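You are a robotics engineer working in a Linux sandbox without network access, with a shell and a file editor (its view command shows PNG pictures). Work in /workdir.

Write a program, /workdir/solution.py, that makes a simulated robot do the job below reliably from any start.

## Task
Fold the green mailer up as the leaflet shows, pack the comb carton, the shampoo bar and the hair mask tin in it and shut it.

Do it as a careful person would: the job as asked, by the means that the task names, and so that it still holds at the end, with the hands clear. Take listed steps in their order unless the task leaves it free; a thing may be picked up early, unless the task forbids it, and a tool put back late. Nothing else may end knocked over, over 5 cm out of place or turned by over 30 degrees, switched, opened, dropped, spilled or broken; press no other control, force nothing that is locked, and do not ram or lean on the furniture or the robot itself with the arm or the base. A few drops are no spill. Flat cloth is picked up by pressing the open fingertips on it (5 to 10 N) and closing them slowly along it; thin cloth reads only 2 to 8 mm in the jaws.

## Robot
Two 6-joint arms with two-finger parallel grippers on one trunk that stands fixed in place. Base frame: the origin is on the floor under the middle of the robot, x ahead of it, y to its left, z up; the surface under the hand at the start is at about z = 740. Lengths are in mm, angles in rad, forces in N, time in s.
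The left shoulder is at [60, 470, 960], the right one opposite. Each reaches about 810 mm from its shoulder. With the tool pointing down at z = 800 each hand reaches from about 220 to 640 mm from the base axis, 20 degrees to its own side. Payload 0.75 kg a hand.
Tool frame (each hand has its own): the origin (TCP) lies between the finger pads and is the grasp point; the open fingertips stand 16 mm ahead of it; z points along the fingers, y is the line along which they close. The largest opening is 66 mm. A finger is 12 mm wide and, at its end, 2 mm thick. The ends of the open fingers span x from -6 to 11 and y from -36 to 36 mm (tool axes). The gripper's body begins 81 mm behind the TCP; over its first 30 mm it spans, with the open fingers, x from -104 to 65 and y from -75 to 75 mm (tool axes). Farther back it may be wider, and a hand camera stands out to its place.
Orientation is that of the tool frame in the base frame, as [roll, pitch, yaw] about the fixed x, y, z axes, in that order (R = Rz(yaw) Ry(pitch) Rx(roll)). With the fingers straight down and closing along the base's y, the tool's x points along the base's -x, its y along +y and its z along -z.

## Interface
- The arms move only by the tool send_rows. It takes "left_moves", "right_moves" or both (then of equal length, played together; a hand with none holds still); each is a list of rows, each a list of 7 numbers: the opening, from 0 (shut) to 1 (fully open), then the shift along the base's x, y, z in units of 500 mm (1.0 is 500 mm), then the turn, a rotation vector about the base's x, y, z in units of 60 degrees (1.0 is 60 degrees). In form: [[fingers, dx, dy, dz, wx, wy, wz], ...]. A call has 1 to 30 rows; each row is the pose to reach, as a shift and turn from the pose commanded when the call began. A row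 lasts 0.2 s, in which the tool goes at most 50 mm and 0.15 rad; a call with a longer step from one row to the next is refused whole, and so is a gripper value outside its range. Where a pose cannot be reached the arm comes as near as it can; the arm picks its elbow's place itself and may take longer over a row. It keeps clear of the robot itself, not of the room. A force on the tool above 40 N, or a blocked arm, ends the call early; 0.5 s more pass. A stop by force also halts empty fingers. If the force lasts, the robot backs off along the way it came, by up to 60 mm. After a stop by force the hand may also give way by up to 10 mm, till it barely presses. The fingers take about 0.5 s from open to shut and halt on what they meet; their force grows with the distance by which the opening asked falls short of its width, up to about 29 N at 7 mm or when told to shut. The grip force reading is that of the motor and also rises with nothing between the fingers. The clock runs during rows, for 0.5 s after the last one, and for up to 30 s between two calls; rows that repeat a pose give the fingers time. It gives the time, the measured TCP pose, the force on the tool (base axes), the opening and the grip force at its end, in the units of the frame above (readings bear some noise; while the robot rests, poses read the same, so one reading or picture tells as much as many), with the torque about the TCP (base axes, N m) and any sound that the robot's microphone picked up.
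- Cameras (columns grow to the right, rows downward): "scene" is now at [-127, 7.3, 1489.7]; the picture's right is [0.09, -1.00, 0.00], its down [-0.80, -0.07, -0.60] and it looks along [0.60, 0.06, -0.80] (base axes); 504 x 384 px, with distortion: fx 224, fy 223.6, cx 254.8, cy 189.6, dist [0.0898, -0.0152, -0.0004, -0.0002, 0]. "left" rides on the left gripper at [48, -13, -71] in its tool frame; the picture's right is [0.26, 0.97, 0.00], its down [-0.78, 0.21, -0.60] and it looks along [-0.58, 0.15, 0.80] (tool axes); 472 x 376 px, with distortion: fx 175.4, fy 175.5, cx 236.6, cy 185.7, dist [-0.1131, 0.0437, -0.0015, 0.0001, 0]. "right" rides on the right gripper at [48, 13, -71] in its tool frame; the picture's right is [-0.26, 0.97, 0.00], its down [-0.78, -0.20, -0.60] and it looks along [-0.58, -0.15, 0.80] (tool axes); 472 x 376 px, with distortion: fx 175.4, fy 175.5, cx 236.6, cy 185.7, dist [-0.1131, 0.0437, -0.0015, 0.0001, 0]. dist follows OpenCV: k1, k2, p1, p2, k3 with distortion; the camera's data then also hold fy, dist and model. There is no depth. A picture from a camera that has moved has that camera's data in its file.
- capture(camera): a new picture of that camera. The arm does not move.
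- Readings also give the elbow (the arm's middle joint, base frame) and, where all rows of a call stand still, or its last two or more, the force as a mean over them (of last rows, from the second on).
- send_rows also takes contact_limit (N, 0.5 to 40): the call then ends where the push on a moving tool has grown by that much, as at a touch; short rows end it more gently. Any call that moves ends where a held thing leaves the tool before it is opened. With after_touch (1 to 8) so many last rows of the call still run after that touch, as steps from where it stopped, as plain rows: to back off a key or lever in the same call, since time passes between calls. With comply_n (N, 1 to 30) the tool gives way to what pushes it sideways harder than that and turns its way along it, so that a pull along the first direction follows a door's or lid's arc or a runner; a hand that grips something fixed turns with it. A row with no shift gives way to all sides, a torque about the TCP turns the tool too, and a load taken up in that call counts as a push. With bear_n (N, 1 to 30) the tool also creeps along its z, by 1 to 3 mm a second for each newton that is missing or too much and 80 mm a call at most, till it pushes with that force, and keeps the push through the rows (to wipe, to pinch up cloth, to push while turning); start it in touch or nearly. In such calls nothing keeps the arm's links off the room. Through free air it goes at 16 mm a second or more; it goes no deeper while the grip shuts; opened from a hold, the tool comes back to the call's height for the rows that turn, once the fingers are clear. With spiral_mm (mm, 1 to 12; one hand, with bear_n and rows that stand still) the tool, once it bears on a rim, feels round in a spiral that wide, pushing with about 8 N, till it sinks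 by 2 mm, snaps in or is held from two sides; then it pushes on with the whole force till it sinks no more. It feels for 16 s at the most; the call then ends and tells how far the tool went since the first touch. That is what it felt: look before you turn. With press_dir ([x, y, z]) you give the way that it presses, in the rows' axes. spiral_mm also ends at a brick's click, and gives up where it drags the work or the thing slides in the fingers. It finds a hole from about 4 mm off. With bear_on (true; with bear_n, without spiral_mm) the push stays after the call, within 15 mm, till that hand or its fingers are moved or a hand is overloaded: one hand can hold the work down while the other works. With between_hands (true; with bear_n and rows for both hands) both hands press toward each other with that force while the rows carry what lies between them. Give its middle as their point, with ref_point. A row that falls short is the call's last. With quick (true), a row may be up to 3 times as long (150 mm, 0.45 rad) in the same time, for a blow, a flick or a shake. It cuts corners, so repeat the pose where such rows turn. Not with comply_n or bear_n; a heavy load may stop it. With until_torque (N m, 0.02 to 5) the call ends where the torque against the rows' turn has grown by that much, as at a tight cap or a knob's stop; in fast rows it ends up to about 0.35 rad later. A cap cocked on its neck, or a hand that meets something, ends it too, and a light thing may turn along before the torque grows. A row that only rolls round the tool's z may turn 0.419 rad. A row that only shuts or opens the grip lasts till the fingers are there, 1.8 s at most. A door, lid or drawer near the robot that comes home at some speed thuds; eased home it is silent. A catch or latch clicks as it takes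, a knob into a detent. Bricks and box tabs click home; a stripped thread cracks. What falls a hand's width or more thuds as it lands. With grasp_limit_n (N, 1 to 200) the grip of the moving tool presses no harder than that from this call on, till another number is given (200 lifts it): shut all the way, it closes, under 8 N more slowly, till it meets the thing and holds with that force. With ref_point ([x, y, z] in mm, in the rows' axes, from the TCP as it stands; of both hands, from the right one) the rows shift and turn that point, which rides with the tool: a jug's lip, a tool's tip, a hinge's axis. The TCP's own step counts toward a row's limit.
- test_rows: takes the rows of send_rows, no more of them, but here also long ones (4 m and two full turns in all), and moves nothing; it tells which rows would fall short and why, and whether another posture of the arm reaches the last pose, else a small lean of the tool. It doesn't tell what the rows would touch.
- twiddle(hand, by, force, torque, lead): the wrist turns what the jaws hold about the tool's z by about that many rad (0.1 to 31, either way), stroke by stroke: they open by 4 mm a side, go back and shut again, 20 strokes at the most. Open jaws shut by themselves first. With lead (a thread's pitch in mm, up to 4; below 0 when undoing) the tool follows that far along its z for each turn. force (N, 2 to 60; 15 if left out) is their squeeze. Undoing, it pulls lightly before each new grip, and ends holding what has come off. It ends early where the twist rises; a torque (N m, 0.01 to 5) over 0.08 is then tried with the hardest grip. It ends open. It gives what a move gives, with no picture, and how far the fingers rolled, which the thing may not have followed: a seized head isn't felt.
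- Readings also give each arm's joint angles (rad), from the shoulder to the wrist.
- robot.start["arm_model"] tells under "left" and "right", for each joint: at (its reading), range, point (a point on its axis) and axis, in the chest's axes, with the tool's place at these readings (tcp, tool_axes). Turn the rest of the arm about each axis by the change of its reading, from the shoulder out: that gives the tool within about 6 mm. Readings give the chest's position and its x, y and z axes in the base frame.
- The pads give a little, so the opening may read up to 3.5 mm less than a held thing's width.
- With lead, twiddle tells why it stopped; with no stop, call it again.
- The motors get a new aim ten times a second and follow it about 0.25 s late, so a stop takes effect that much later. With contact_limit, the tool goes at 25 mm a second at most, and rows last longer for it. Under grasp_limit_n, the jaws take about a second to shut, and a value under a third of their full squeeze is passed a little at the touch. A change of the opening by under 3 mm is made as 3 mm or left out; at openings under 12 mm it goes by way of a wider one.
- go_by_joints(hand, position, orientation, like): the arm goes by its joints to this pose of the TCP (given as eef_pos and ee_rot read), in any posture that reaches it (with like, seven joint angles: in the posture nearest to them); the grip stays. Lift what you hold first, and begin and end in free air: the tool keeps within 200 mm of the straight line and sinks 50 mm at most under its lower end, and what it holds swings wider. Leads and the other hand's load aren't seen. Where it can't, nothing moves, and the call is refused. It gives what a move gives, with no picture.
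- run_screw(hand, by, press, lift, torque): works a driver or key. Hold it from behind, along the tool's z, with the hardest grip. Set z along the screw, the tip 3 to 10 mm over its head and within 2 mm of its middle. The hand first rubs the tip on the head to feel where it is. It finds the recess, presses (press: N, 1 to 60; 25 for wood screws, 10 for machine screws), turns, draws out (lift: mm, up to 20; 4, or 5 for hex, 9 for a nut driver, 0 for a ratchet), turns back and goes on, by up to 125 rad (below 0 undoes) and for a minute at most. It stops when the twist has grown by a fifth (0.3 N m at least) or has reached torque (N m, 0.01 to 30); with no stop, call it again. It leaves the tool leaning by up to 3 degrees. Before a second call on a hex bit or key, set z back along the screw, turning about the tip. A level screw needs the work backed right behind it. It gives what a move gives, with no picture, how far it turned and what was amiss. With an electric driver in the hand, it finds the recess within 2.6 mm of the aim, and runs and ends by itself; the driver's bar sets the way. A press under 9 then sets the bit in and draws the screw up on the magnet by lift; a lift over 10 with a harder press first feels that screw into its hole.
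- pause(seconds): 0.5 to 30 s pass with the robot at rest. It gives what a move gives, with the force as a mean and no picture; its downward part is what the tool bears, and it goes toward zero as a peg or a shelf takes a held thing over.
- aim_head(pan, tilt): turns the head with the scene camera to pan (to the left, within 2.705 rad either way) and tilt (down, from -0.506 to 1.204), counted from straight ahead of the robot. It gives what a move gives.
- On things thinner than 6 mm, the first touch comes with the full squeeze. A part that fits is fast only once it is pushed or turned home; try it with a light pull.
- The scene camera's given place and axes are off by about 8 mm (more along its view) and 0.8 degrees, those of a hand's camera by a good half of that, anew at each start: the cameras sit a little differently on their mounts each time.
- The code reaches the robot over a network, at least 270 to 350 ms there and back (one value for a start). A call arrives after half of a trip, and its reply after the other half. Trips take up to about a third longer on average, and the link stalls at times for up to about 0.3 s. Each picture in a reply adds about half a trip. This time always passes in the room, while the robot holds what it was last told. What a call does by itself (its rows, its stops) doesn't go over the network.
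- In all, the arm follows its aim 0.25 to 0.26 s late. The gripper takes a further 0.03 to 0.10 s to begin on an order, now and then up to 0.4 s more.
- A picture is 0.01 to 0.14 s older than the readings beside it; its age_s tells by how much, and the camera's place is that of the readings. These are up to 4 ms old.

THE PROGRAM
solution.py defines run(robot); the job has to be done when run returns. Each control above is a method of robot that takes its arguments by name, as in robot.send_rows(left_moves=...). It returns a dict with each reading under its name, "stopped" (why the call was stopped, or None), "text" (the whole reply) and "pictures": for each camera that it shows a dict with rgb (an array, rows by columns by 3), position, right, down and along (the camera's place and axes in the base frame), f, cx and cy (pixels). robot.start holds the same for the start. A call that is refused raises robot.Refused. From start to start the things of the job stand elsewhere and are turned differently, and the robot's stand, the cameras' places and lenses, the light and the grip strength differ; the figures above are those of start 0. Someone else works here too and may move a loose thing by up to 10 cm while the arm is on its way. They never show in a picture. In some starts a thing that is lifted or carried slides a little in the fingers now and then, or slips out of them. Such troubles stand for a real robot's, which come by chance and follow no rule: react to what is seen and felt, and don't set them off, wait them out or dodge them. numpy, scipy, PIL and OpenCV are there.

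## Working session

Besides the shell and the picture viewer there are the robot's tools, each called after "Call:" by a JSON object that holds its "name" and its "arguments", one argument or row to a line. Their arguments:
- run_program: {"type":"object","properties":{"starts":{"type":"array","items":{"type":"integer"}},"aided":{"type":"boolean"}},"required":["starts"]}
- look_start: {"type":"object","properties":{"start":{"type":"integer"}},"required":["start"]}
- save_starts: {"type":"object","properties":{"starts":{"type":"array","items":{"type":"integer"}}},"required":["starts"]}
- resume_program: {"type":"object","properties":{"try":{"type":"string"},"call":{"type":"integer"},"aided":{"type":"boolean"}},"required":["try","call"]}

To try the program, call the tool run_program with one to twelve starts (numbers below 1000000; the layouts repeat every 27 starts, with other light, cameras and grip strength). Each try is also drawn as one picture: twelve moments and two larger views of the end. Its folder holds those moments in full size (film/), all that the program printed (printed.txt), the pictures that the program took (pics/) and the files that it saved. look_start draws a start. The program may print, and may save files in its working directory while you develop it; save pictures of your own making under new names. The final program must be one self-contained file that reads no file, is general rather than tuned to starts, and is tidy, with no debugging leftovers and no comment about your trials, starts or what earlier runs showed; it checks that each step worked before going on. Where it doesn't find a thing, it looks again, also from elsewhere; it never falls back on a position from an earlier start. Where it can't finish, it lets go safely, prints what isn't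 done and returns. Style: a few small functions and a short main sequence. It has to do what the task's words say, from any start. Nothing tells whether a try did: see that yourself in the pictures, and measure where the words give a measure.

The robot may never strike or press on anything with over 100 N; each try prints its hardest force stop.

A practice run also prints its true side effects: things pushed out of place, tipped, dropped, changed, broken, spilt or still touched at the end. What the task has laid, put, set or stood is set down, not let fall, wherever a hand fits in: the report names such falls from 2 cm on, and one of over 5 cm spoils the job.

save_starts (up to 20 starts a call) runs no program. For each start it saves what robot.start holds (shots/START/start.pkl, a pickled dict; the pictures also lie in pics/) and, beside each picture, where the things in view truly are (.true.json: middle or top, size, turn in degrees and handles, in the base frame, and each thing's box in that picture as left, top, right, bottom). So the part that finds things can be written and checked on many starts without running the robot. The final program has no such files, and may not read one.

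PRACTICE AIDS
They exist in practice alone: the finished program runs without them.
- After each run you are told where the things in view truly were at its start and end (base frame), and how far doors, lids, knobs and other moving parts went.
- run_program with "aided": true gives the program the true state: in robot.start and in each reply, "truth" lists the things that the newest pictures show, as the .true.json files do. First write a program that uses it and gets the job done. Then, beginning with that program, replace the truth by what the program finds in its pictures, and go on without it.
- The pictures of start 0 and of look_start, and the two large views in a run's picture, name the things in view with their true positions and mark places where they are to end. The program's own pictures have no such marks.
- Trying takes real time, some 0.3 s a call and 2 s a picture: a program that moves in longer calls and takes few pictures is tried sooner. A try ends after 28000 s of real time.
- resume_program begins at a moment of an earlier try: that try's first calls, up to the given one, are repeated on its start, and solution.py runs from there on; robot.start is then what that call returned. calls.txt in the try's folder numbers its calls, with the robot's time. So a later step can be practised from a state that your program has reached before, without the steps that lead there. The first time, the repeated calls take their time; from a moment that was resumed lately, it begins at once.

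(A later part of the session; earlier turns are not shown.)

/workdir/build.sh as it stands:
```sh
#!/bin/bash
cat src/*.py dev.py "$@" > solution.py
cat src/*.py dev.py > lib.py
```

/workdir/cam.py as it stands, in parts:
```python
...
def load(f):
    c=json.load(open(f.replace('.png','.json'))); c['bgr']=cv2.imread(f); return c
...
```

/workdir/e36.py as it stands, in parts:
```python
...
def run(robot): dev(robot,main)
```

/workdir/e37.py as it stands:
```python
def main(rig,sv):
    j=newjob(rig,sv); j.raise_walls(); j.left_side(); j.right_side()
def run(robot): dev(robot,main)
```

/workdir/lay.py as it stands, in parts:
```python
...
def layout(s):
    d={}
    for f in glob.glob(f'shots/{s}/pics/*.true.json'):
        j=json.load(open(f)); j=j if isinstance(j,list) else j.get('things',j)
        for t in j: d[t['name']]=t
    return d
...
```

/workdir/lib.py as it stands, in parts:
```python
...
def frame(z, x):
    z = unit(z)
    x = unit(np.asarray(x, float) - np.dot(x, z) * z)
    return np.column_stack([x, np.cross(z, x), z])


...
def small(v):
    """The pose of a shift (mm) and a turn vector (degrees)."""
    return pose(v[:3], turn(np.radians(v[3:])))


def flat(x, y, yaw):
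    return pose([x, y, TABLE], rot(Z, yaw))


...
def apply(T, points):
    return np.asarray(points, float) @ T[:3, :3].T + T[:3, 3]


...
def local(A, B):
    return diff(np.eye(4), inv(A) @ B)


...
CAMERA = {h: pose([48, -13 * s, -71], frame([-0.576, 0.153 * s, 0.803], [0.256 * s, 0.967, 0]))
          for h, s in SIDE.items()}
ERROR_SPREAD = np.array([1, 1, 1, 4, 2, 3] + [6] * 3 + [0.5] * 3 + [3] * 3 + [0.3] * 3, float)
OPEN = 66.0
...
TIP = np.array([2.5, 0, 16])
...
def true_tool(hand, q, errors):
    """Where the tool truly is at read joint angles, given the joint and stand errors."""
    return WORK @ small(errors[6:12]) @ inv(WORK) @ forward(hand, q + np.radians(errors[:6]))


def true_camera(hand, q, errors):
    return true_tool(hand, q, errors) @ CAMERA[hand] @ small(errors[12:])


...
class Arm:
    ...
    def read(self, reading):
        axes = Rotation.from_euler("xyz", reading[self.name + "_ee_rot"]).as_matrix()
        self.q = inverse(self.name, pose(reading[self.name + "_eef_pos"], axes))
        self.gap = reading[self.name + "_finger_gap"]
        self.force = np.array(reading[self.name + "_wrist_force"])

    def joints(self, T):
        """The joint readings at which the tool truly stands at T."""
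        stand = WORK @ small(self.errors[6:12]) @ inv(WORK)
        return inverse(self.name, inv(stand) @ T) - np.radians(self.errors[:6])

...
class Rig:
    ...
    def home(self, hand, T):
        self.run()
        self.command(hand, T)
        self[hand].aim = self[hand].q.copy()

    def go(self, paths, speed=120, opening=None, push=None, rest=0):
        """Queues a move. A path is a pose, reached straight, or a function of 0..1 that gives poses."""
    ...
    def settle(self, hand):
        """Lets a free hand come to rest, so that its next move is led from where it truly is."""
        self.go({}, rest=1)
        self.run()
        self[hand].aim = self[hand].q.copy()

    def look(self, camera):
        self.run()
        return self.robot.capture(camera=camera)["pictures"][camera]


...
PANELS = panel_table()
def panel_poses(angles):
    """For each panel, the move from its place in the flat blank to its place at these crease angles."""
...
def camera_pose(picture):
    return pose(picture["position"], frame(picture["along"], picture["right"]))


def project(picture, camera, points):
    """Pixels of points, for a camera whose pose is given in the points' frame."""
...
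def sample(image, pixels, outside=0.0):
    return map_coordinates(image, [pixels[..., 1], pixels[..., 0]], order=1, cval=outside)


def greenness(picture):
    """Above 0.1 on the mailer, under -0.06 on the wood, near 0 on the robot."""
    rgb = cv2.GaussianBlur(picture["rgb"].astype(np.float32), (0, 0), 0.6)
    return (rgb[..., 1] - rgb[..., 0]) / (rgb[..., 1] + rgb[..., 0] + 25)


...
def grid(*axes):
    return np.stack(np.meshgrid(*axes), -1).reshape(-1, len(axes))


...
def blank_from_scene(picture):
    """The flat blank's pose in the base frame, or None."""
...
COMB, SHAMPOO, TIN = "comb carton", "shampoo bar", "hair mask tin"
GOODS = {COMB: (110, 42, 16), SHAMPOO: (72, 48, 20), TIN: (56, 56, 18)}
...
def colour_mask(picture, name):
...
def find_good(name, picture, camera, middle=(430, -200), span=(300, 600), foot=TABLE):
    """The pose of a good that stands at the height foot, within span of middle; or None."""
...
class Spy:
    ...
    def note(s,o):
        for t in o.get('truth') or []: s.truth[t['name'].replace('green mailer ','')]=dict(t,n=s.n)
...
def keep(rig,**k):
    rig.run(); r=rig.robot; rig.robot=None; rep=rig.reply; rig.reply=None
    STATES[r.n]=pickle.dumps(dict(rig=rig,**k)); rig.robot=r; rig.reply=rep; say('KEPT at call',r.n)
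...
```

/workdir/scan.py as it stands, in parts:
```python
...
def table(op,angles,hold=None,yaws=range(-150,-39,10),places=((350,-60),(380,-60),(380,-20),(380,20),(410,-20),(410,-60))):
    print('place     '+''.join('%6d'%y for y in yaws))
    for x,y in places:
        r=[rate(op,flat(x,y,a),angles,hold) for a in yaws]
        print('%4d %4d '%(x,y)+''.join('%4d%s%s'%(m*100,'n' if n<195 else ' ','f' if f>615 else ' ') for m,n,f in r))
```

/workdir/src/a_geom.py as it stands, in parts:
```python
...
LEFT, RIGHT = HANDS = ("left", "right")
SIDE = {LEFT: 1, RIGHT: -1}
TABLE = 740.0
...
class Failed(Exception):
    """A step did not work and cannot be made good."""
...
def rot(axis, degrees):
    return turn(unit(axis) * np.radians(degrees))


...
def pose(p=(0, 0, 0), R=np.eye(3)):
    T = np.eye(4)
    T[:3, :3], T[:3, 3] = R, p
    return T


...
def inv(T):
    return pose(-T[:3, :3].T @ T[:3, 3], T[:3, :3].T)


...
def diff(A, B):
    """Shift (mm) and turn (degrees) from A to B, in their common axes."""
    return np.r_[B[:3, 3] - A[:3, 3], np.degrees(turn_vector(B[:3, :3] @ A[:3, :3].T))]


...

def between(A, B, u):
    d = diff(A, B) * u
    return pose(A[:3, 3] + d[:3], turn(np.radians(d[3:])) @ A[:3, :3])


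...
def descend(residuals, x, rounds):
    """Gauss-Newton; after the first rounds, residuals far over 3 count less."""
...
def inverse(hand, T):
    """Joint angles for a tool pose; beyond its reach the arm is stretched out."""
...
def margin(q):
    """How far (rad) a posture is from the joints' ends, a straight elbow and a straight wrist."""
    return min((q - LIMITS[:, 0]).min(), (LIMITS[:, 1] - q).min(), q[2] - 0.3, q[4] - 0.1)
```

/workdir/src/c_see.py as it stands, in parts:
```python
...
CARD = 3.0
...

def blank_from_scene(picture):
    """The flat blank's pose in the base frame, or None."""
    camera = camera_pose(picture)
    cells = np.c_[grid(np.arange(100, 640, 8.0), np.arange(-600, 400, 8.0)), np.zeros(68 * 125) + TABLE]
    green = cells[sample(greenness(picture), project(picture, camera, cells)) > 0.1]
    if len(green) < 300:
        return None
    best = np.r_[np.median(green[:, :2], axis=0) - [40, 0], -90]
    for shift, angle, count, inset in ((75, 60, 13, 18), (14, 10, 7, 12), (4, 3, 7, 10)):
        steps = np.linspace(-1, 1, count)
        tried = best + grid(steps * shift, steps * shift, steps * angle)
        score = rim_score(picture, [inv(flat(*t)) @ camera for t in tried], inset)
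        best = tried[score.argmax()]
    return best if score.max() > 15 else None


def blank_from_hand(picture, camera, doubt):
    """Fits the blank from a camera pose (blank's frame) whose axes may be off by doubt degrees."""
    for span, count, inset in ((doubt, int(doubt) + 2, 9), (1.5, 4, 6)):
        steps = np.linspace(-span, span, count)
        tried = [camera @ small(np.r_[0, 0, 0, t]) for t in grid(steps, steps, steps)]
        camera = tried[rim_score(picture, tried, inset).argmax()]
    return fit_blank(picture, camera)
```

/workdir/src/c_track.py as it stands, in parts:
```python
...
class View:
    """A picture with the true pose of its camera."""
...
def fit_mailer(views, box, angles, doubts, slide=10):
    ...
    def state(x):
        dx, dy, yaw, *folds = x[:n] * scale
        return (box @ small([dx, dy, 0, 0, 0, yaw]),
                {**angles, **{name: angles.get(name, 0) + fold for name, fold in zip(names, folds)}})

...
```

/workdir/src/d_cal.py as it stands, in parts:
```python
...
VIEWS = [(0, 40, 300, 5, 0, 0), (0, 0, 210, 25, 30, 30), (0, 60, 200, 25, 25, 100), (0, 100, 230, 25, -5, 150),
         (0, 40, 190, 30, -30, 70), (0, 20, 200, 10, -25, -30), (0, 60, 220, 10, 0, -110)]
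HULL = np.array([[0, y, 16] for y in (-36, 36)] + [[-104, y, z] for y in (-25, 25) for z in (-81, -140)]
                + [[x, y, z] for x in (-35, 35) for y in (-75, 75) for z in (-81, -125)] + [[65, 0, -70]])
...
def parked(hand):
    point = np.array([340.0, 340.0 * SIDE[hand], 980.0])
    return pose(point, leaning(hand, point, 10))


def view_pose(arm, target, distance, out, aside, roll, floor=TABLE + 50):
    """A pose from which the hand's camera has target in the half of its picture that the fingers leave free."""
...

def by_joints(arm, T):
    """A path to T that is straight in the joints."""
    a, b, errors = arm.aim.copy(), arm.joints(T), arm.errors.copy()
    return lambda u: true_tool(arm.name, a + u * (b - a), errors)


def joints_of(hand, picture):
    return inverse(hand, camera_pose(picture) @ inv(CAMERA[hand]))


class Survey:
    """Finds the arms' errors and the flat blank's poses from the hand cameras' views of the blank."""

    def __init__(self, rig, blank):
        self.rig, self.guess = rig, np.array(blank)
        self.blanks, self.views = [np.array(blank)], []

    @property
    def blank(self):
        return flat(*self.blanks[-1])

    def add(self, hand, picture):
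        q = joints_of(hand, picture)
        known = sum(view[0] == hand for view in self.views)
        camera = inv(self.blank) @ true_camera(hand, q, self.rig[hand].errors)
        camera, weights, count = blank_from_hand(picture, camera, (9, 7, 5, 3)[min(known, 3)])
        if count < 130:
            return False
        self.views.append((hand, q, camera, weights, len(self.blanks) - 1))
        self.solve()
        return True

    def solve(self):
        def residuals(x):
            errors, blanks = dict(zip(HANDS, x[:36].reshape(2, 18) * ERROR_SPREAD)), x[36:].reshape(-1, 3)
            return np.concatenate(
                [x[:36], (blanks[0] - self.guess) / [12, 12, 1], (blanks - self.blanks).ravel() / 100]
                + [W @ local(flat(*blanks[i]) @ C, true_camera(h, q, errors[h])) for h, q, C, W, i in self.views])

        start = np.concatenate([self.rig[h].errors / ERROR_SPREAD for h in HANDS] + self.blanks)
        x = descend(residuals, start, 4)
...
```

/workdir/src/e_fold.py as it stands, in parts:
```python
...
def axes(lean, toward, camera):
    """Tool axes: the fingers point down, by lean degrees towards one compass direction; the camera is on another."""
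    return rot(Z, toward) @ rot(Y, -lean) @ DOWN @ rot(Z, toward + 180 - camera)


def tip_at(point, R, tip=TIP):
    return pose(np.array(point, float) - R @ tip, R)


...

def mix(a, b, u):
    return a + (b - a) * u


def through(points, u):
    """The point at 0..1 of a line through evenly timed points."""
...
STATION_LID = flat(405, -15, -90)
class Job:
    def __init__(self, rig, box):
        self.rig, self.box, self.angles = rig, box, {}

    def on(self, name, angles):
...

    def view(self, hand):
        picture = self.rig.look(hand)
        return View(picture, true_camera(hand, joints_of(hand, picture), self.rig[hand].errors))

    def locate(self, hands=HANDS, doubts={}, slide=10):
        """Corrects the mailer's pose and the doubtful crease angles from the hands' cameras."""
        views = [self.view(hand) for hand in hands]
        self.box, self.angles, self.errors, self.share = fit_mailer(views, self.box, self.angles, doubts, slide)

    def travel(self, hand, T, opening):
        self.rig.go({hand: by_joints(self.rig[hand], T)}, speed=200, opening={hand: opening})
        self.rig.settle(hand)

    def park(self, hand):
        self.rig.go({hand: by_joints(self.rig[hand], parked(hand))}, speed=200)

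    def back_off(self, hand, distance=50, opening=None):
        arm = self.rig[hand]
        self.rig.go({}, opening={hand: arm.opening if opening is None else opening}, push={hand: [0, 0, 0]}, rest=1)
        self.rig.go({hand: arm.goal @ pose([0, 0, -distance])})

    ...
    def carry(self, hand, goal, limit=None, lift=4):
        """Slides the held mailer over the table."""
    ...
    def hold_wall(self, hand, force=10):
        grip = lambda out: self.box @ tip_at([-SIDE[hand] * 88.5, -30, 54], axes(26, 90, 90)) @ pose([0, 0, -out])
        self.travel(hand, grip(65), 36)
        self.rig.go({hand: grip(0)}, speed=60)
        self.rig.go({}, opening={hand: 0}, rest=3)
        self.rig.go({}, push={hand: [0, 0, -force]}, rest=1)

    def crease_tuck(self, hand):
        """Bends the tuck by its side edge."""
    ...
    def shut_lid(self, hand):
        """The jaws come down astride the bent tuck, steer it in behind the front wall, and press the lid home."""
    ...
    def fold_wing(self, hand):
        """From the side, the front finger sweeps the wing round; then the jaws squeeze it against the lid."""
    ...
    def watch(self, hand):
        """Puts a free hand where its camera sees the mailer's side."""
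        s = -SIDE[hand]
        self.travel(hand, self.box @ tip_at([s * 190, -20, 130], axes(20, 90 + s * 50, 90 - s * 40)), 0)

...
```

View /workdir/v/a.png

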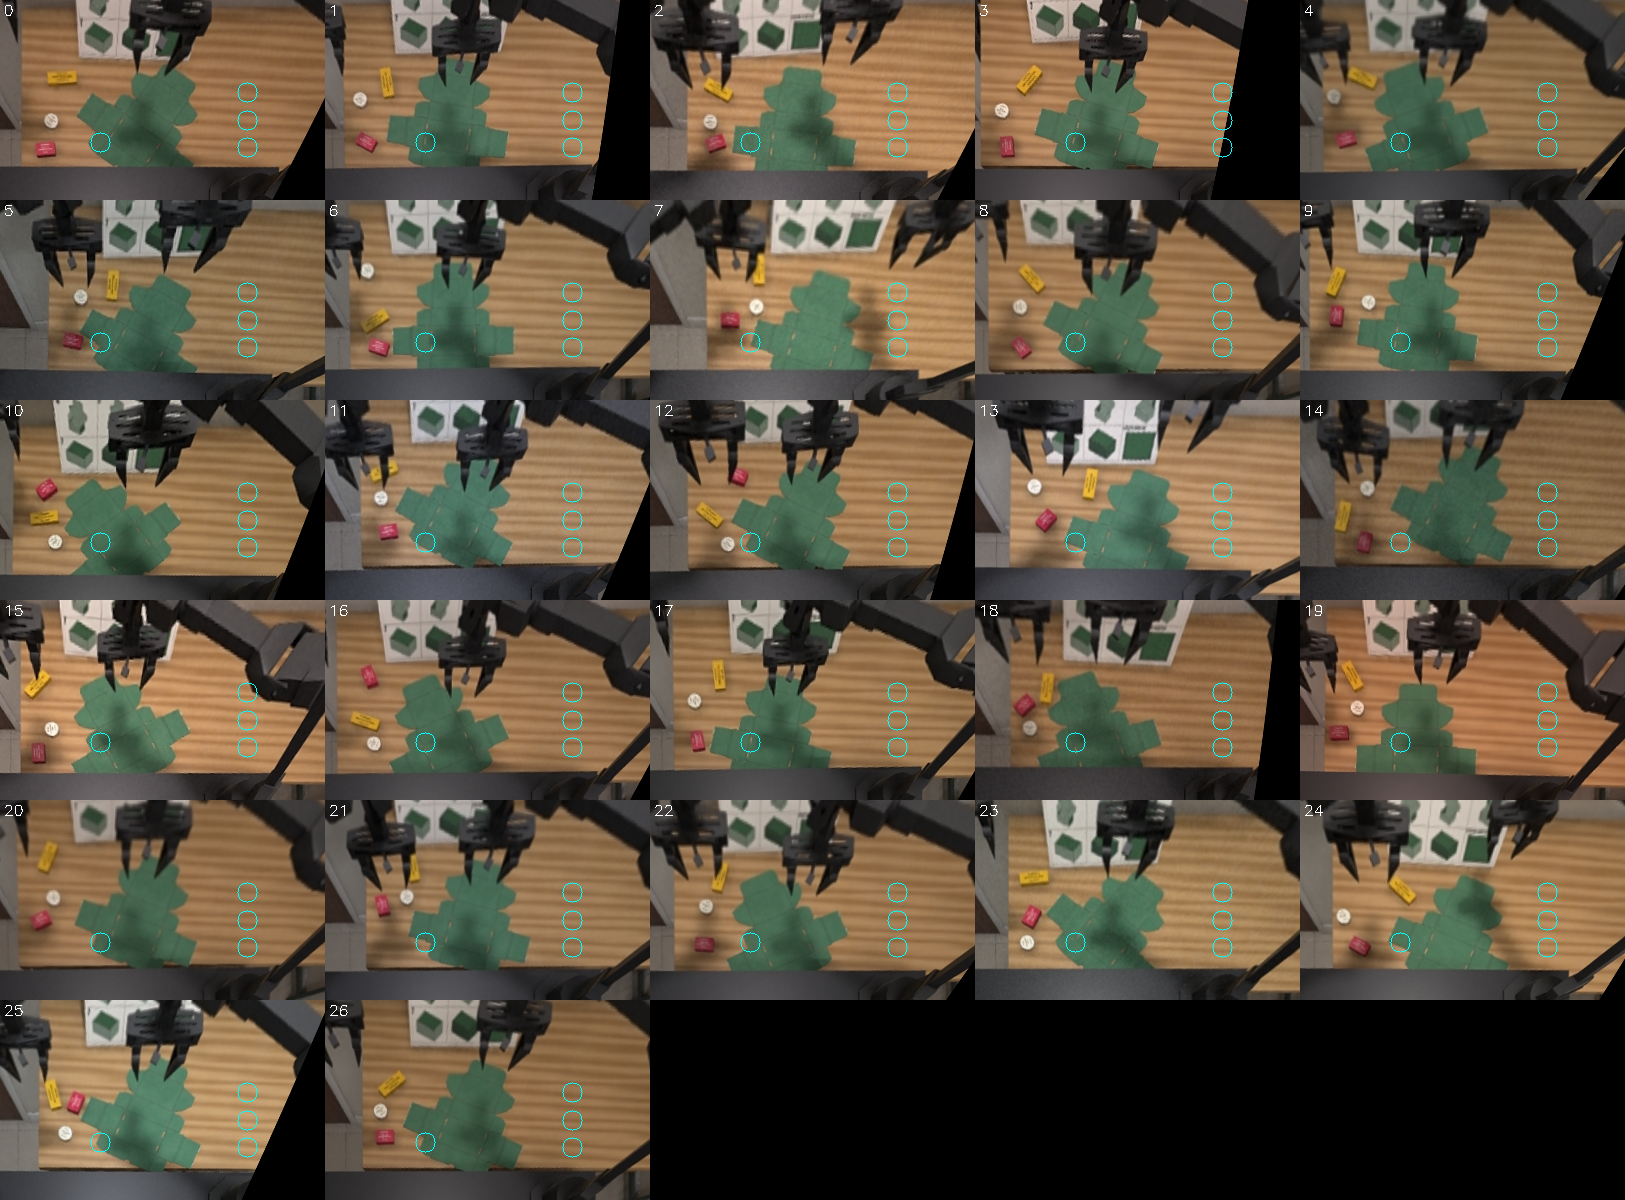

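```bash
cd /workdir && python3 - <<'E'
import re
s=open('src/c_track.py').read()
s+='''

def inner_points(angles):
    """Points spread over all panels, in the mailer's frame."""
    cells, poses = grid(np.arange(-234, 240, 18.0), np.arange(-122, 308, 18.0)), panel_poses(angles)
    inside = lambda outline: [cv2.pointPolygonTest(np.float32(outline), tuple(c), False) > 0 for c in cells]
    return np.vstack([apply(poses[name], np.c_[cells, 0 * cells[:, 0]][inside(panel[3])]) for name, panel in PANELS.items()])


def search_mailer(picture, camera, angles, guess, span, turning):
    """The pose within span (mm) and turning (degrees) of a guess at which the mailer covers most green; or None."""
    green, points = greenness(picture), inner_points(angles)
    signed = cv2.GaussianBlur(np.float32(green > 0.08) - np.float32(green < -0.06), (0, 0), 2)
    best = guess
    for step, reach, turns in ((20, span, turning), (6, 24, 10), (2, 6, 3)):
        shifts = np.arange(-reach, reach + 1, step)
        tried = [best @ small([x, y, 0, 0, 0, yaw]) for x, y, yaw in grid(shifts, shifts, np.arange(-turns, turns + 0.1, step / 2.5))]
        scores = sample(signed, project(picture, camera, np.array([apply(T, points) for T in tried]))).mean(1)
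        best = tried[scores.argmax()]
    return best if scores.max() > 0.4 else None
'''
open('src/c_track.py','w').write(s)
E
./build.sh e37.py; cat > t.py <<'E'
from lay import *
import pickle,time
for s in range(27):
    st=pickle.load(open(f'shots/{s}/start.pkl','rb')); p=st['pictures']['scene']; m=layout(s)['green mailer']; T=flat(*m['centre'][:2],m['yaw'])
    t=time.time(); B=search_mailer(p,camera_pose(p),{},flat(340,-130,-90),220,56); t=time.time()-t
    b=blank_from_scene(p)
    print(s,'%.1f'%t,None if B is None else local(T,B)[[0,1,5]],local(T,flat(*b))[[0,1,5]])
E
python3 t.py
```

```text
0 0.8 [-9.3 22.7 -0.6] [-6.  16.7 -0.3]
1 0.4 [-22.2   9.    0.8] [-22.3   5.2   1.3]
2 0.4 [8.6 3.4 0.4] [9.2 0.3 0.3]
3 0.6 [-14.8   2.4  -0.2] [-16.3  -2.3  -0.7]
4 0.4 [6.3 4.  0.8] [ 5.1 -0.2  1. ]
5 0.4 [ 1.1 -1.6 -1. ] [ 3.  -6.7 -1. ]
6 0.5 [ 7.  12.   0.6] [5.7 7.3 0. ]
7 0.4 [-14.9   4.5  -0.2] [-12.7  -1.6   0.3]
8 0.4 [13.3 -2.8 -0.6] [13.9 -5.3 -0.7]
9 0.6 [-11.2  -2.1  -0.2] [-12.4  -6.6  -0.7]
10 0.5 [ -7.2 -18.8   0.2] [-10.1 -22.4  -0.3]
11 0.4 [-5.9  6.8  1.6] [-5.6  2.2  1.3]
12 0.7 [4.5 2.3 0.4] [ 3.2 -1.5  0.3]
13 0.4 [ 1.6 12.2 -0.4] [2.9 7.  0. ]
14 0.4 [ 0.6 17.5 -0. ] [ 0.1 13.6 -0.7]
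15 0.6 [-12.1  -4.9   0.8] [-13.   -8.3   0.7]
16 0.4 [-1.5 -9.8  1.6] [ -4.  -14.6   1.3]
17 0.4 [-2.9  4.2  0.8] [-4.3  0.   0.7]
18 0.6 [ 8.4 12.6  0.2] [5.9 7.4 0. ]
19 0.4 [ 0.1 -3.  -0.8] [  1.6 -17.8  -1.3]
20 0.6 [-18.8   4.    0. ] [-18.2   0.9   0. ]
21 0.4 [17.   3.1  1. ] [15.4 -0.6  0.7]
22 0.4 [ 7.9  0.5 -0.2] [ 6.  -3.4  0.3]
23 0.4 [-10.3   4.1  -0.4] [-8.1  1.2  0. ]
24 0.4 [-14.1   2.1  -0.4] [-13.2  -4.7  -0.3]
25 0.4 [10.2  0.5 -0.2] [10.7 -2.7 -0.3]
26 0.4 [ 2.9 -4.1 -0.8] [ 4.7 -7.6  0. ]
```

```bash
cd /workdir && cp -r src src_v1 && python3 - <<'E'
import re
def sub(f,a,b):
    s=open(f).read(); assert a in s,(f,a); open(f,'w').write(s.replace(a,b))
sub('src/c_track.py','np.arange(-122, 308, 18.0)','np.arange(-127, 308, 18.0)')
s=open('src/c_see.py').read()
s=s[:s.index('def blank_from_scene')]+s[s.index('def blank_from_hand'):]
open('src/c_see.py','w').write(s)
s=open('src/d_cal.py').read()
s=s[:s.index('def by_joints')]+'''def by_joints(arm, T):
    """A path to T that is straight in the joints, but does not dip."""
    a, b, errors, height = arm.aim.copy(), arm.joints(T), arm.errors.copy(), arm.goal[2, 3]

    def way(u):
        tool = true_tool(arm.name, a + u * (b - a), errors)
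        tool[2, 3] = max(tool[2, 3], mix(height, T[2, 3], u))
        return tool
    return way


def joints_of(hand, picture):
    return inverse(hand, camera_pose(picture) @ inv(CAMERA[hand]))


class Survey:
    """Finds the arms' errors and the flat blank's pose from the hand cameras' views of the blank."""

    def __init__(self, rig, guess):
        self.rig, self.guess, self.shift, self.views = rig, guess, np.zeros(3), []
        for hand in HANDS:
            rig[hand].errors = np.zeros(18)

    @property
    def blank(self):
        return slid(self.guess, *self.shift)

    def add(self, hand, picture):
        q = joints_of(hand, picture)
        known = sum(view[0] == hand for view in self.views)
        expected = inv(self.blank) @ true_camera(hand, q, self.rig[hand].errors)
        camera, weights, count = blank_from_hand(picture, expected, (9, 7, 5, 3)[min(known, 3)])
        if count < 130:
            return False
        self.views.append((hand, q, camera, weights))
        self.solve()
        return True

    def solve(self):
        def residuals(x):
            errors, blank = dict(zip(HANDS, x[:36].reshape(2, 18) * ERROR_SPREAD)), slid(self.guess, *x[36:])
            return np.concatenate([x[:36], x[36:] / [12, 12, 1]]
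                                  + [W @ local(blank @ C, true_camera(h, q, errors[h])) for h, q, C, W in self.views])

        x = descend(residuals, np.concatenate([self.rig[h].errors / ERROR_SPREAD for h in HANDS] + [self.shift]), 4)
        for hand, errors in zip(HANDS, x[:36].reshape(2, 18)):
            self.rig[hand].errors = errors * ERROR_SPREAD
        self.shift = x[36:]
        self.misfit = residuals(x)

    def look_round(self, hand):
        """Tells whether enough of the views showed the blank."""
        arm, s, good = self.rig[hand], SIDE[hand], 0
        for x, y, distance, out, aside, roll in VIEWS:
            T = view_pose(arm, apply(self.blank, [x, y, 0]), distance, out, aside * s, roll * s)
            if T is not None:
                self.rig.go({hand: by_joints(arm, T)}, speed=200, rest=1)
                good += self.add(hand, self.rig.look(hand))
        self.rig.go({hand: by_joints(arm, parked(hand))}, speed=200)
        return good >= 4


def blank_in_scene(rig):
    """The flat blank's pose as the head's camera has it; the head turns if it has to."""
    for pan in (None, -0.5, 0.2):
        if pan is not None:
            rig.robot.aim_head(pan=pan, tilt=0.9)
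        picture = rig.look("scene")
        blank = search_mailer(picture, camera_pose(picture), {}, flat(340, -130, -90), 220, 64)
        if blank is not None:
            return blank
    raise Failed("the flat mailer was not found")


def calibrate(rig):
    """Calibrates the arms. Gives the blank's pose and the correction for the head's camera."""
    for hand in HANDS:
        rig.home(hand, parked(hand))
    rig.robot.aim_head(pan=-0.22, tilt=0.9)
    after = blank_in_scene(rig)
    for _ in range(3):
        survey = Survey(rig, after)
        seen = survey.look_round(RIGHT) and survey.look_round(LEFT)
        after = blank_in_scene(rig)
        if seen and apart(after, survey.guess) < 7:
            return survey.blank, survey.blank @ inv(after)
    raise Failed("the hands' cameras could not be calibrated on the flat mailer")
'''
open('src/d_cal.py','w').write(s)
sub('src/a_geom.py','''def between(''','''def slid(T, x, y, yaw):
    return T @ small([x, y, 0, 0, 0, yaw])


def raised(T, height):
    return pose([0, 0, height]) @ T


def apart(A, B):
    """How far two poses are apart, in mm; a degree counts as one."""
    return np.linalg.norm(diff(A, B))


def mix(a, b, u):
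    return a + (b - a) * u


def between(''')
sub('src/e_fold.py','''def mix(a, b, u):
    return a + (b - a) * u


''','')
sub('src/c_track.py','best @ small([x, y, 0, 0, 0, yaw]) for x, y, yaw in grid','slid(best, *move) for move in grid')
sub('src/c_track.py','box @ small([dx, dy, 0, 0, 0, yaw])','slid(box, dx, dy, yaw)')
sub('src/e_fold.py','''    def __init__(self, rig, box):
        self.rig, self.box, self.angles = rig, box, {}
''','''    def __init__(self, rig):
        self.rig, self.angles, self.goods = rig, {}, {}
        self.box, self.head_error = calibrate(rig)
''')
sub('src/e_fold.py','''    def view(self, hand):
        picture = self.rig.look(hand)
        return View(picture, true_camera(hand, joints_of(hand, picture), self.rig[hand].errors))
''','''    def shot(self, camera):
        """A new picture, and the true pose of its camera."""
        picture = self.rig.look(camera)
        if camera == "scene":
            return picture, self.head_error @ camera_pose(picture)
        return picture, true_camera(camera, joints_of(camera, picture), self.rig[camera].errors)
''')
sub('src/e_fold.py','[self.view(hand) for hand in hands]','[View(*self.shot(hand)) for hand in hands]')
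E
cat > src/f_pack.py <<'E'

    # ------------------------------------------------------------- goods

    def find(self, name, hand):
        """Looks for a good with the head's camera, then with a hand's from two sides."""
        for camera, roll in (("scene", 0), ("scene", 90), (hand, 0), (hand, 90)):
            if camera == hand or roll:
                middle = self.goods.get(name, flat(430, 150, 0))[:3, 3]
                T = view_pose(self.rig[hand], middle, 330, 10, 0, roll * SIDE[hand])
                self.travel(hand, parked(hand) if T is None or camera != hand else T, OPEN)
            found = find_good(name, *self.shot(camera))
            if found is not None:
                self.goods[name] = found
                return
        raise Failed(f"the {name} was not found")

    def clearance(self, T, name):
        """How far the open hand at T stays from the other goods, the robot's stand and the table's far side."""
        points = apply(T, OUTSIDE)
        high = points[points[:, 2] > TABLE + 40]
        gaps = [high[high[:, 2] < 860, 0].min(initial=999) - 185, max(625, T[0, 3] + 45) - high[:, 0].max()]
        for other in self.goods.keys() - {name}:
            beside = abs(apply(inv(self.goods[other]), points)) - np.multiply(GOODS[other], [0.5, 0.5, 1])
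            gaps.append(np.linalg.norm(np.maximum(beside, 0), axis=1).min())
        return min(gaps)

    def plan(self, hand, name, goals, grips):
        """The best (pose of the good, grip, goal) for moving it in one go; or None."""
        arm = self.rig[hand]

        def cost(T):
            room = min(margin(arm.joints(raised(T, z))) for z in (0, HOVER))
            gap = self.clearance(T, name) if room > 0.1 else 0
            return np.inf if gap < 2 else -60 * min(room, 0.5) - 2 * min(gap, 14)

        turns = range(0, 360, 20 if name == TIN else 180)
        sources, plans = [slid(self.goods[name], 0, 0, yaw) for yaw in turns], []
        for lean, shift in grips:
            grip = tip_at([shift, 0, 10], axes(lean, 180, 0), TIP - 5 * Z)
            ends = [(cost(goal @ grip) + 0.05 * apart(pose(goals[0][:3, 3]), pose(goal[:3, 3])), goal) for goal in goals]
            for source in sources:
                price, roll = cost(source @ grip) + 0.4 * (abs(lean) + abs(shift)), arm.joints(source @ grip)[5]
                plans += [(price + more + 2 * abs(arm.joints(goal @ grip)[5] - roll), source, grip, goal)
                          for more, goal in ends if price + more < np.inf]
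        for _, source, grip, goal in sorted(plans, key=lambda plan: plan[0]):
            way = level_way(arm, source, grip, goal)
            if min(margin(arm.joints(raised(way(u), CARRY))) for u in np.linspace(0, 1, 12)) > 0.08:
                return source, grip, goal
        return None

    def holds(self, hand, name):
        self.rig.run()
        return -7 < self.rig[hand].gap - GOODS[name][1] < 5

    def pick(self, hand, name, goals, grips):
        """Takes a good so that it can be set down at one of the goals. Gives the plan, or None if there is none."""
        rig = self.rig
        for _ in range(7):
            plan = self.plan(hand, name, goals, grips)
            if plan is None:
                return None
            source, grip, goal = plan
            self.travel(hand, raised(source @ grip, HOVER), OPEN)
            seen = find_good(name, *self.shot(hand), source[:2, 3], (140, 140), source[2, 3])
            self.seen(name, seen)
            if seen is None:
                self.find(name, hand)
                continue
            self.goods[name] = seen
            seen = pose(seen[:3, 3], source[:3, :3]) if name == TIN else min(
                (seen, slid(seen, 0, 0, 180)), key=lambda T: apart(T, source))
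            if apart(seen, source) > 8:
                continue
            rig.go({hand: raised(seen @ grip, 25)}, speed=70)
            rig.go({hand: seen @ grip}, speed=50, rest=1)
            rig.go({}, opening={hand: 0}, rest=7)
            rig.run(grasp_limit_n=8)
            rig.go({hand: raised(seen @ grip, CARRY)}, speed=70)
            self.note("lifted " + name)
            if self.holds(hand, name):
                return seen, grip, goal
            rig.go({}, opening={hand: OPEN}, rest=2)
        raise Failed(f"the {name} could not be picked up")

    def set_down(self, hand, name, goal, grip, spare):
        """Tells whether the good was still in the jaws when it got there."""
        self.rig.go({hand: goal @ grip}, speed=50, rest=2)
        held = self.holds(hand, name)
        self.note("down " + name)
        self.rig.go({}, opening={hand: min(OPEN, self.rig[hand].gap + spare)}, rest=3)
        self.goods[name] = goal
        return held

    def shift(self, hand, name, spots):
        """Moves a good to one of some spots on the table. Tells whether this hand can."""
        rig = self.rig
        goals = [pose([*spot, TABLE + 2], rot(Z, yaw)) for spot in spots for yaw in range(0, 360, 20)]
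        grips = [(lean, shift) for lean in (0, 12, -12, 25, -25, 40) for shift in (0, 25)[:1 + (name == COMB)]]
        for _ in range(4):
            plan = self.pick(hand, name, goals, grips)
            if plan is None:
                return False
            source, grip, goal = plan
            way = level_way(rig[hand], source, grip, goal)
            rig.go({hand: lambda u: raised(way(u), CARRY)}, speed=150)
            done = self.holds(hand, name) and self.set_down(hand, name, goal, grip, 14)
            rig.go({hand: raised(goal @ grip, HOVER)})
            self.park(hand)
            if done:
                return True
            self.find(name, hand)
        raise Failed(f"the {name} keeps slipping from the fingers")

    def clear_of_goods(self, spots, name, distance):
        return [spot for spot in spots if all(np.linalg.norm(self.goods[other][:2, 3] - spot) > distance
                                              for other in self.goods.keys() - {name})]

    def set_aside(self):
        """Moves the goods out of the way of the folding, to bare table on the right."""
        for name in GOODS:
            self.find(name, LEFT)
        picture, camera = self.shot("scene")
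        wood, patch = colour_mask(picture, "wood"), grid(np.linspace(-70, 70, 8), np.linspace(-70, 70, 8), [TABLE])
        bare = [spot for spot in STORE if sample(wood, project(picture, camera, patch + [*spot, 0])).mean() > 0.9]
        self.note("bare %d" % len(bare))
        for name in sorted(GOODS, key=lambda name: np.linalg.norm(self.goods[name][:2, 3] - HUB[0])):
            store = self.clear_of_goods(bare, name, 125)[:2]
            if not (self.shift(RIGHT, name, store) or self.shift(LEFT, name, self.clear_of_goods(HUB, name, 110))
                    and self.shift(RIGHT, name, store)):
                raise Failed(f"the {name} cannot be moved out of the way")

    def pack(self, name, height):
        """Sets a good in the middle of the box, on what lies there."""
        rig, arm = self.rig, self.rig[RIGHT]
        for _ in range(4):
            goals = ([self.box @ pose([0, -5, height + 3], rot(Z, yaw)) for yaw in (0, 180)] if name == COMB
                     else [self.box @ pose([0, -2, height + 1], rot(Z, 90))])
            plan = self.pick(RIGHT, name, goals, [(0 if name == COMB else -12, 0)])
            if plan is None:
                raise Failed(f"the {name} is out of reach")
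            source, grip, goal = plan
            goal = inv(self.box) @ goal
            at = lambda x, y, z: self.box @ pose([x, y, z], goal[:3, :3])
            way = level_way(arm, source, grip, at(245, -50, 0))
            rig.go({RIGHT: lambda u: raised(way(u), CARRY)}, speed=150)
            rig.go({RIGHT: at(235, -50, 88) @ grip})
            rig.settle(RIGHT)
            self.locate()
            done = self.holds(RIGHT, name)
            if done:
                rig.go({RIGHT: at(0, -28, 88) @ grip})
                self.note("over", RIGHT, LEFT)
                done = self.set_down(RIGHT, name, self.box @ goal, grip, 6)
                self.note("open", RIGHT, LEFT, "scene")
                rig.go({RIGHT: at(0, goal[1, 3], goal[2, 3] + 20) @ grip}, speed=50)
                rig.go({RIGHT: at(0, -28, 88) @ grip}, speed=70)
                rig.go({RIGHT: at(235, -50, 88) @ grip}, speed=150)
            if done:
                return
            self.park(RIGHT)
            self.find(name, RIGHT)
        raise Failed(f"the {name} keeps slipping from the fingers")

    def shut(self):
        rig = self.rig
        self.hold_wall(LEFT)
        self.crease_tuck(RIGHT)
        self.park(RIGHT)
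        self.fold_wing(RIGHT)
        self.back_off(LEFT, 80, 30)
        self.park(LEFT)
        self.park(RIGHT)
        self.hold_wall(RIGHT)
        self.fold_wing(LEFT)
        self.keep()
        self.back_off(RIGHT, 80, 30)
        self.park(RIGHT)
        self.locate()
        self.shut_lid(RIGHT)

    def fill(self):
        self.back_off(LEFT, 80, 20)
        self.park(LEFT)
        self.park(RIGHT)
        self.hold_wall(LEFT, 0)
        self.carry(LEFT, STATION_LID)
        self.back_off(LEFT, 80, 30)
        self.park(LEFT)
        self.watch(LEFT)
        self.keep()
        height = CARD
        for name in GOODS:
            self.pack(name, height)
            height += GOODS[name][2]
        self.park(RIGHT)
        self.park(LEFT)
        self.keep()


HOVER, CARRY = 60, 32
HUB = [(340, 0), (370, -35), (310, -30), (310, 30), (390, 10)]
STORE = [(x, y) for y in (-640, -770, -705) for x in (350, 480)]
OUTSIDE = np.vstack([HULL] + [[2.5 + x * (5 + 0.28 * d), y * out, 16 - d] for d in (0, 10, 20, 35, 55)
                              for out in (33, 35 + 0.44 * d) for x in (-1, 0, 1) for y in (-1, 1)])


def level_way(arm, start, grip, goal):
    """The tool's path that carries a thing straight and level, turning it the way that the joints allow."""
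    a, b = arm.joints(start @ grip), arm.joints(goal @ grip)
    heading = lambda u: (true_tool(arm.name, mix(a, b, u), arm.errors) @ inv(grip))[:3, 0]
    return lambda u: pose(mix(start[:3, 3], goal[:3, 3], u), frame(Z, heading(u))) @ grip
E
cat e33.py e34.py e35.py e36.py | head -70
```

```text
def main(rig,j):
    h=RIGHT
    if 'right outer' not in j.angles: j.curl_side(h); keep(rig,j=j)
    for keys in ([(38,80,22,64),(35,60,14,63),(37,38,6,60)],[(37,38,6,60),(44,22,2,53),(56,11,0,40)],[(56,11,0,40),(66,8,0,30),(73,8,0,23)]):
        j.follow(h,keys,6); j.note('k',h)
    rig.go({h:j.side_pose(h,85,12,0,10)},speed=50,opening={h:0},rest=4); j.note('shut',h)
    j.press_home(h); keep(rig,j=j)
def run(robot): dev(robot,main)
def main(rig,j):
    h=RIGHT
    for keys in ([(38,80,22,64),(35,60,14,63),(37,38,6,60)],[(37,38,6,60),(44,22,2,53),(56,11,0,40)],[(56,11,0,40),(66,8,0,30),(73,8,0,23)]):
        j.follow(h,keys,6); j.note('k',h)
    rig.go({h:j.side_pose(h,85,12,0,10)},speed=50,opening={h:0},rest=4); j.note('shut',h)
    j.press_home(h); keep(rig,j=j)
    j.back_off(RIGHT,80,20); j.note('off',LEFT,RIGHT); j.back_off(LEFT,80,20); j.note('off',LEFT,RIGHT,'scene'); j.locate(HANDS,{'back':3,'front':3}); keep(rig,j=j)
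    if DRY: return
    j.park(RIGHT); j.hold_floor(LEFT,0,0,axes(0,0,90),15); j.note('held')
    j.travel(RIGHT,tip_at([350,-300,770],DOWN),0); rig.go({RIGHT:tip_at([350,-300,720],DOWN)},speed=25)
    try: rig.run(contact_limit=3)
    except Failed as e: say(e)
    j.note('stopped')
    o=rig.robot.send_rows(left_moves=[[0,0,0,30/500,0,0,0]]*4); rig.take(o); j.note('up30')
def run(robot): dev(robot,main)
def main(rig,j):
    j.angles.update({'left top':81,'left inner':99,'right top':81,'right inner':99,'left front ear':90,'right front ear':90,'left back ear':90,'right back ear':90})
    j.park(RIGHT); j.hold_wall(LEFT); j.note('held',LEFT); rig.go({},push={LEFT:[0,0,0]},rest=1); j.carry(LEFT,STATION_LID); rig.go({},push={LEFT:[0,0,-10]},rest=1)
    j.travel(RIGHT,tip_at([570,-200,930],rot(Z,35)@axes(95,0,0)),66); rig.look(RIGHT); j.park(RIGHT)
    j.travel(RIGHT,j.box@tip_at([190,-20,130],axes(20,140,50)),0); j.locate(HANDS,{'back':2,'lid':5}); keep(rig,j=j)
    j.crease_tuck(RIGHT); keep(rig,j=j); j.flatten_tuck(RIGHT); keep(rig,j=j)
    j.park(RIGHT); j.fold_wing(RIGHT); keep(rig,j=j)
    j.back_off(LEFT,80,30); j.park(LEFT); j.park(RIGHT); j.hold_wall(RIGHT); j.note('held',RIGHT); j.fold_wing(LEFT); keep(rig,j=j)
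def run(robot): dev(robot,main)
def main(rig,j):
    j.park(RIGHT); j.fold_wing(RIGHT)
    j.back_off(LEFT,80,30); j.park(LEFT); j.park(RIGHT); j.hold_wall(RIGHT); j.fold_wing(LEFT)
    j.back_off(RIGHT,80,30); j.park(RIGHT); j.travel(LEFT,j.box@tip_at([-230,-40,110],axes(85,0,0)),66); j.locate(HANDS,{'tuck':6,'lid':4});  keep(rig,j=j)
    j.shut_lid(RIGHT); keep(rig,j=j)
    if not DRY: rig.robot.pause(seconds=20); j.note('later',LEFT,'scene')
def run(robot): dev(robot,main)
```

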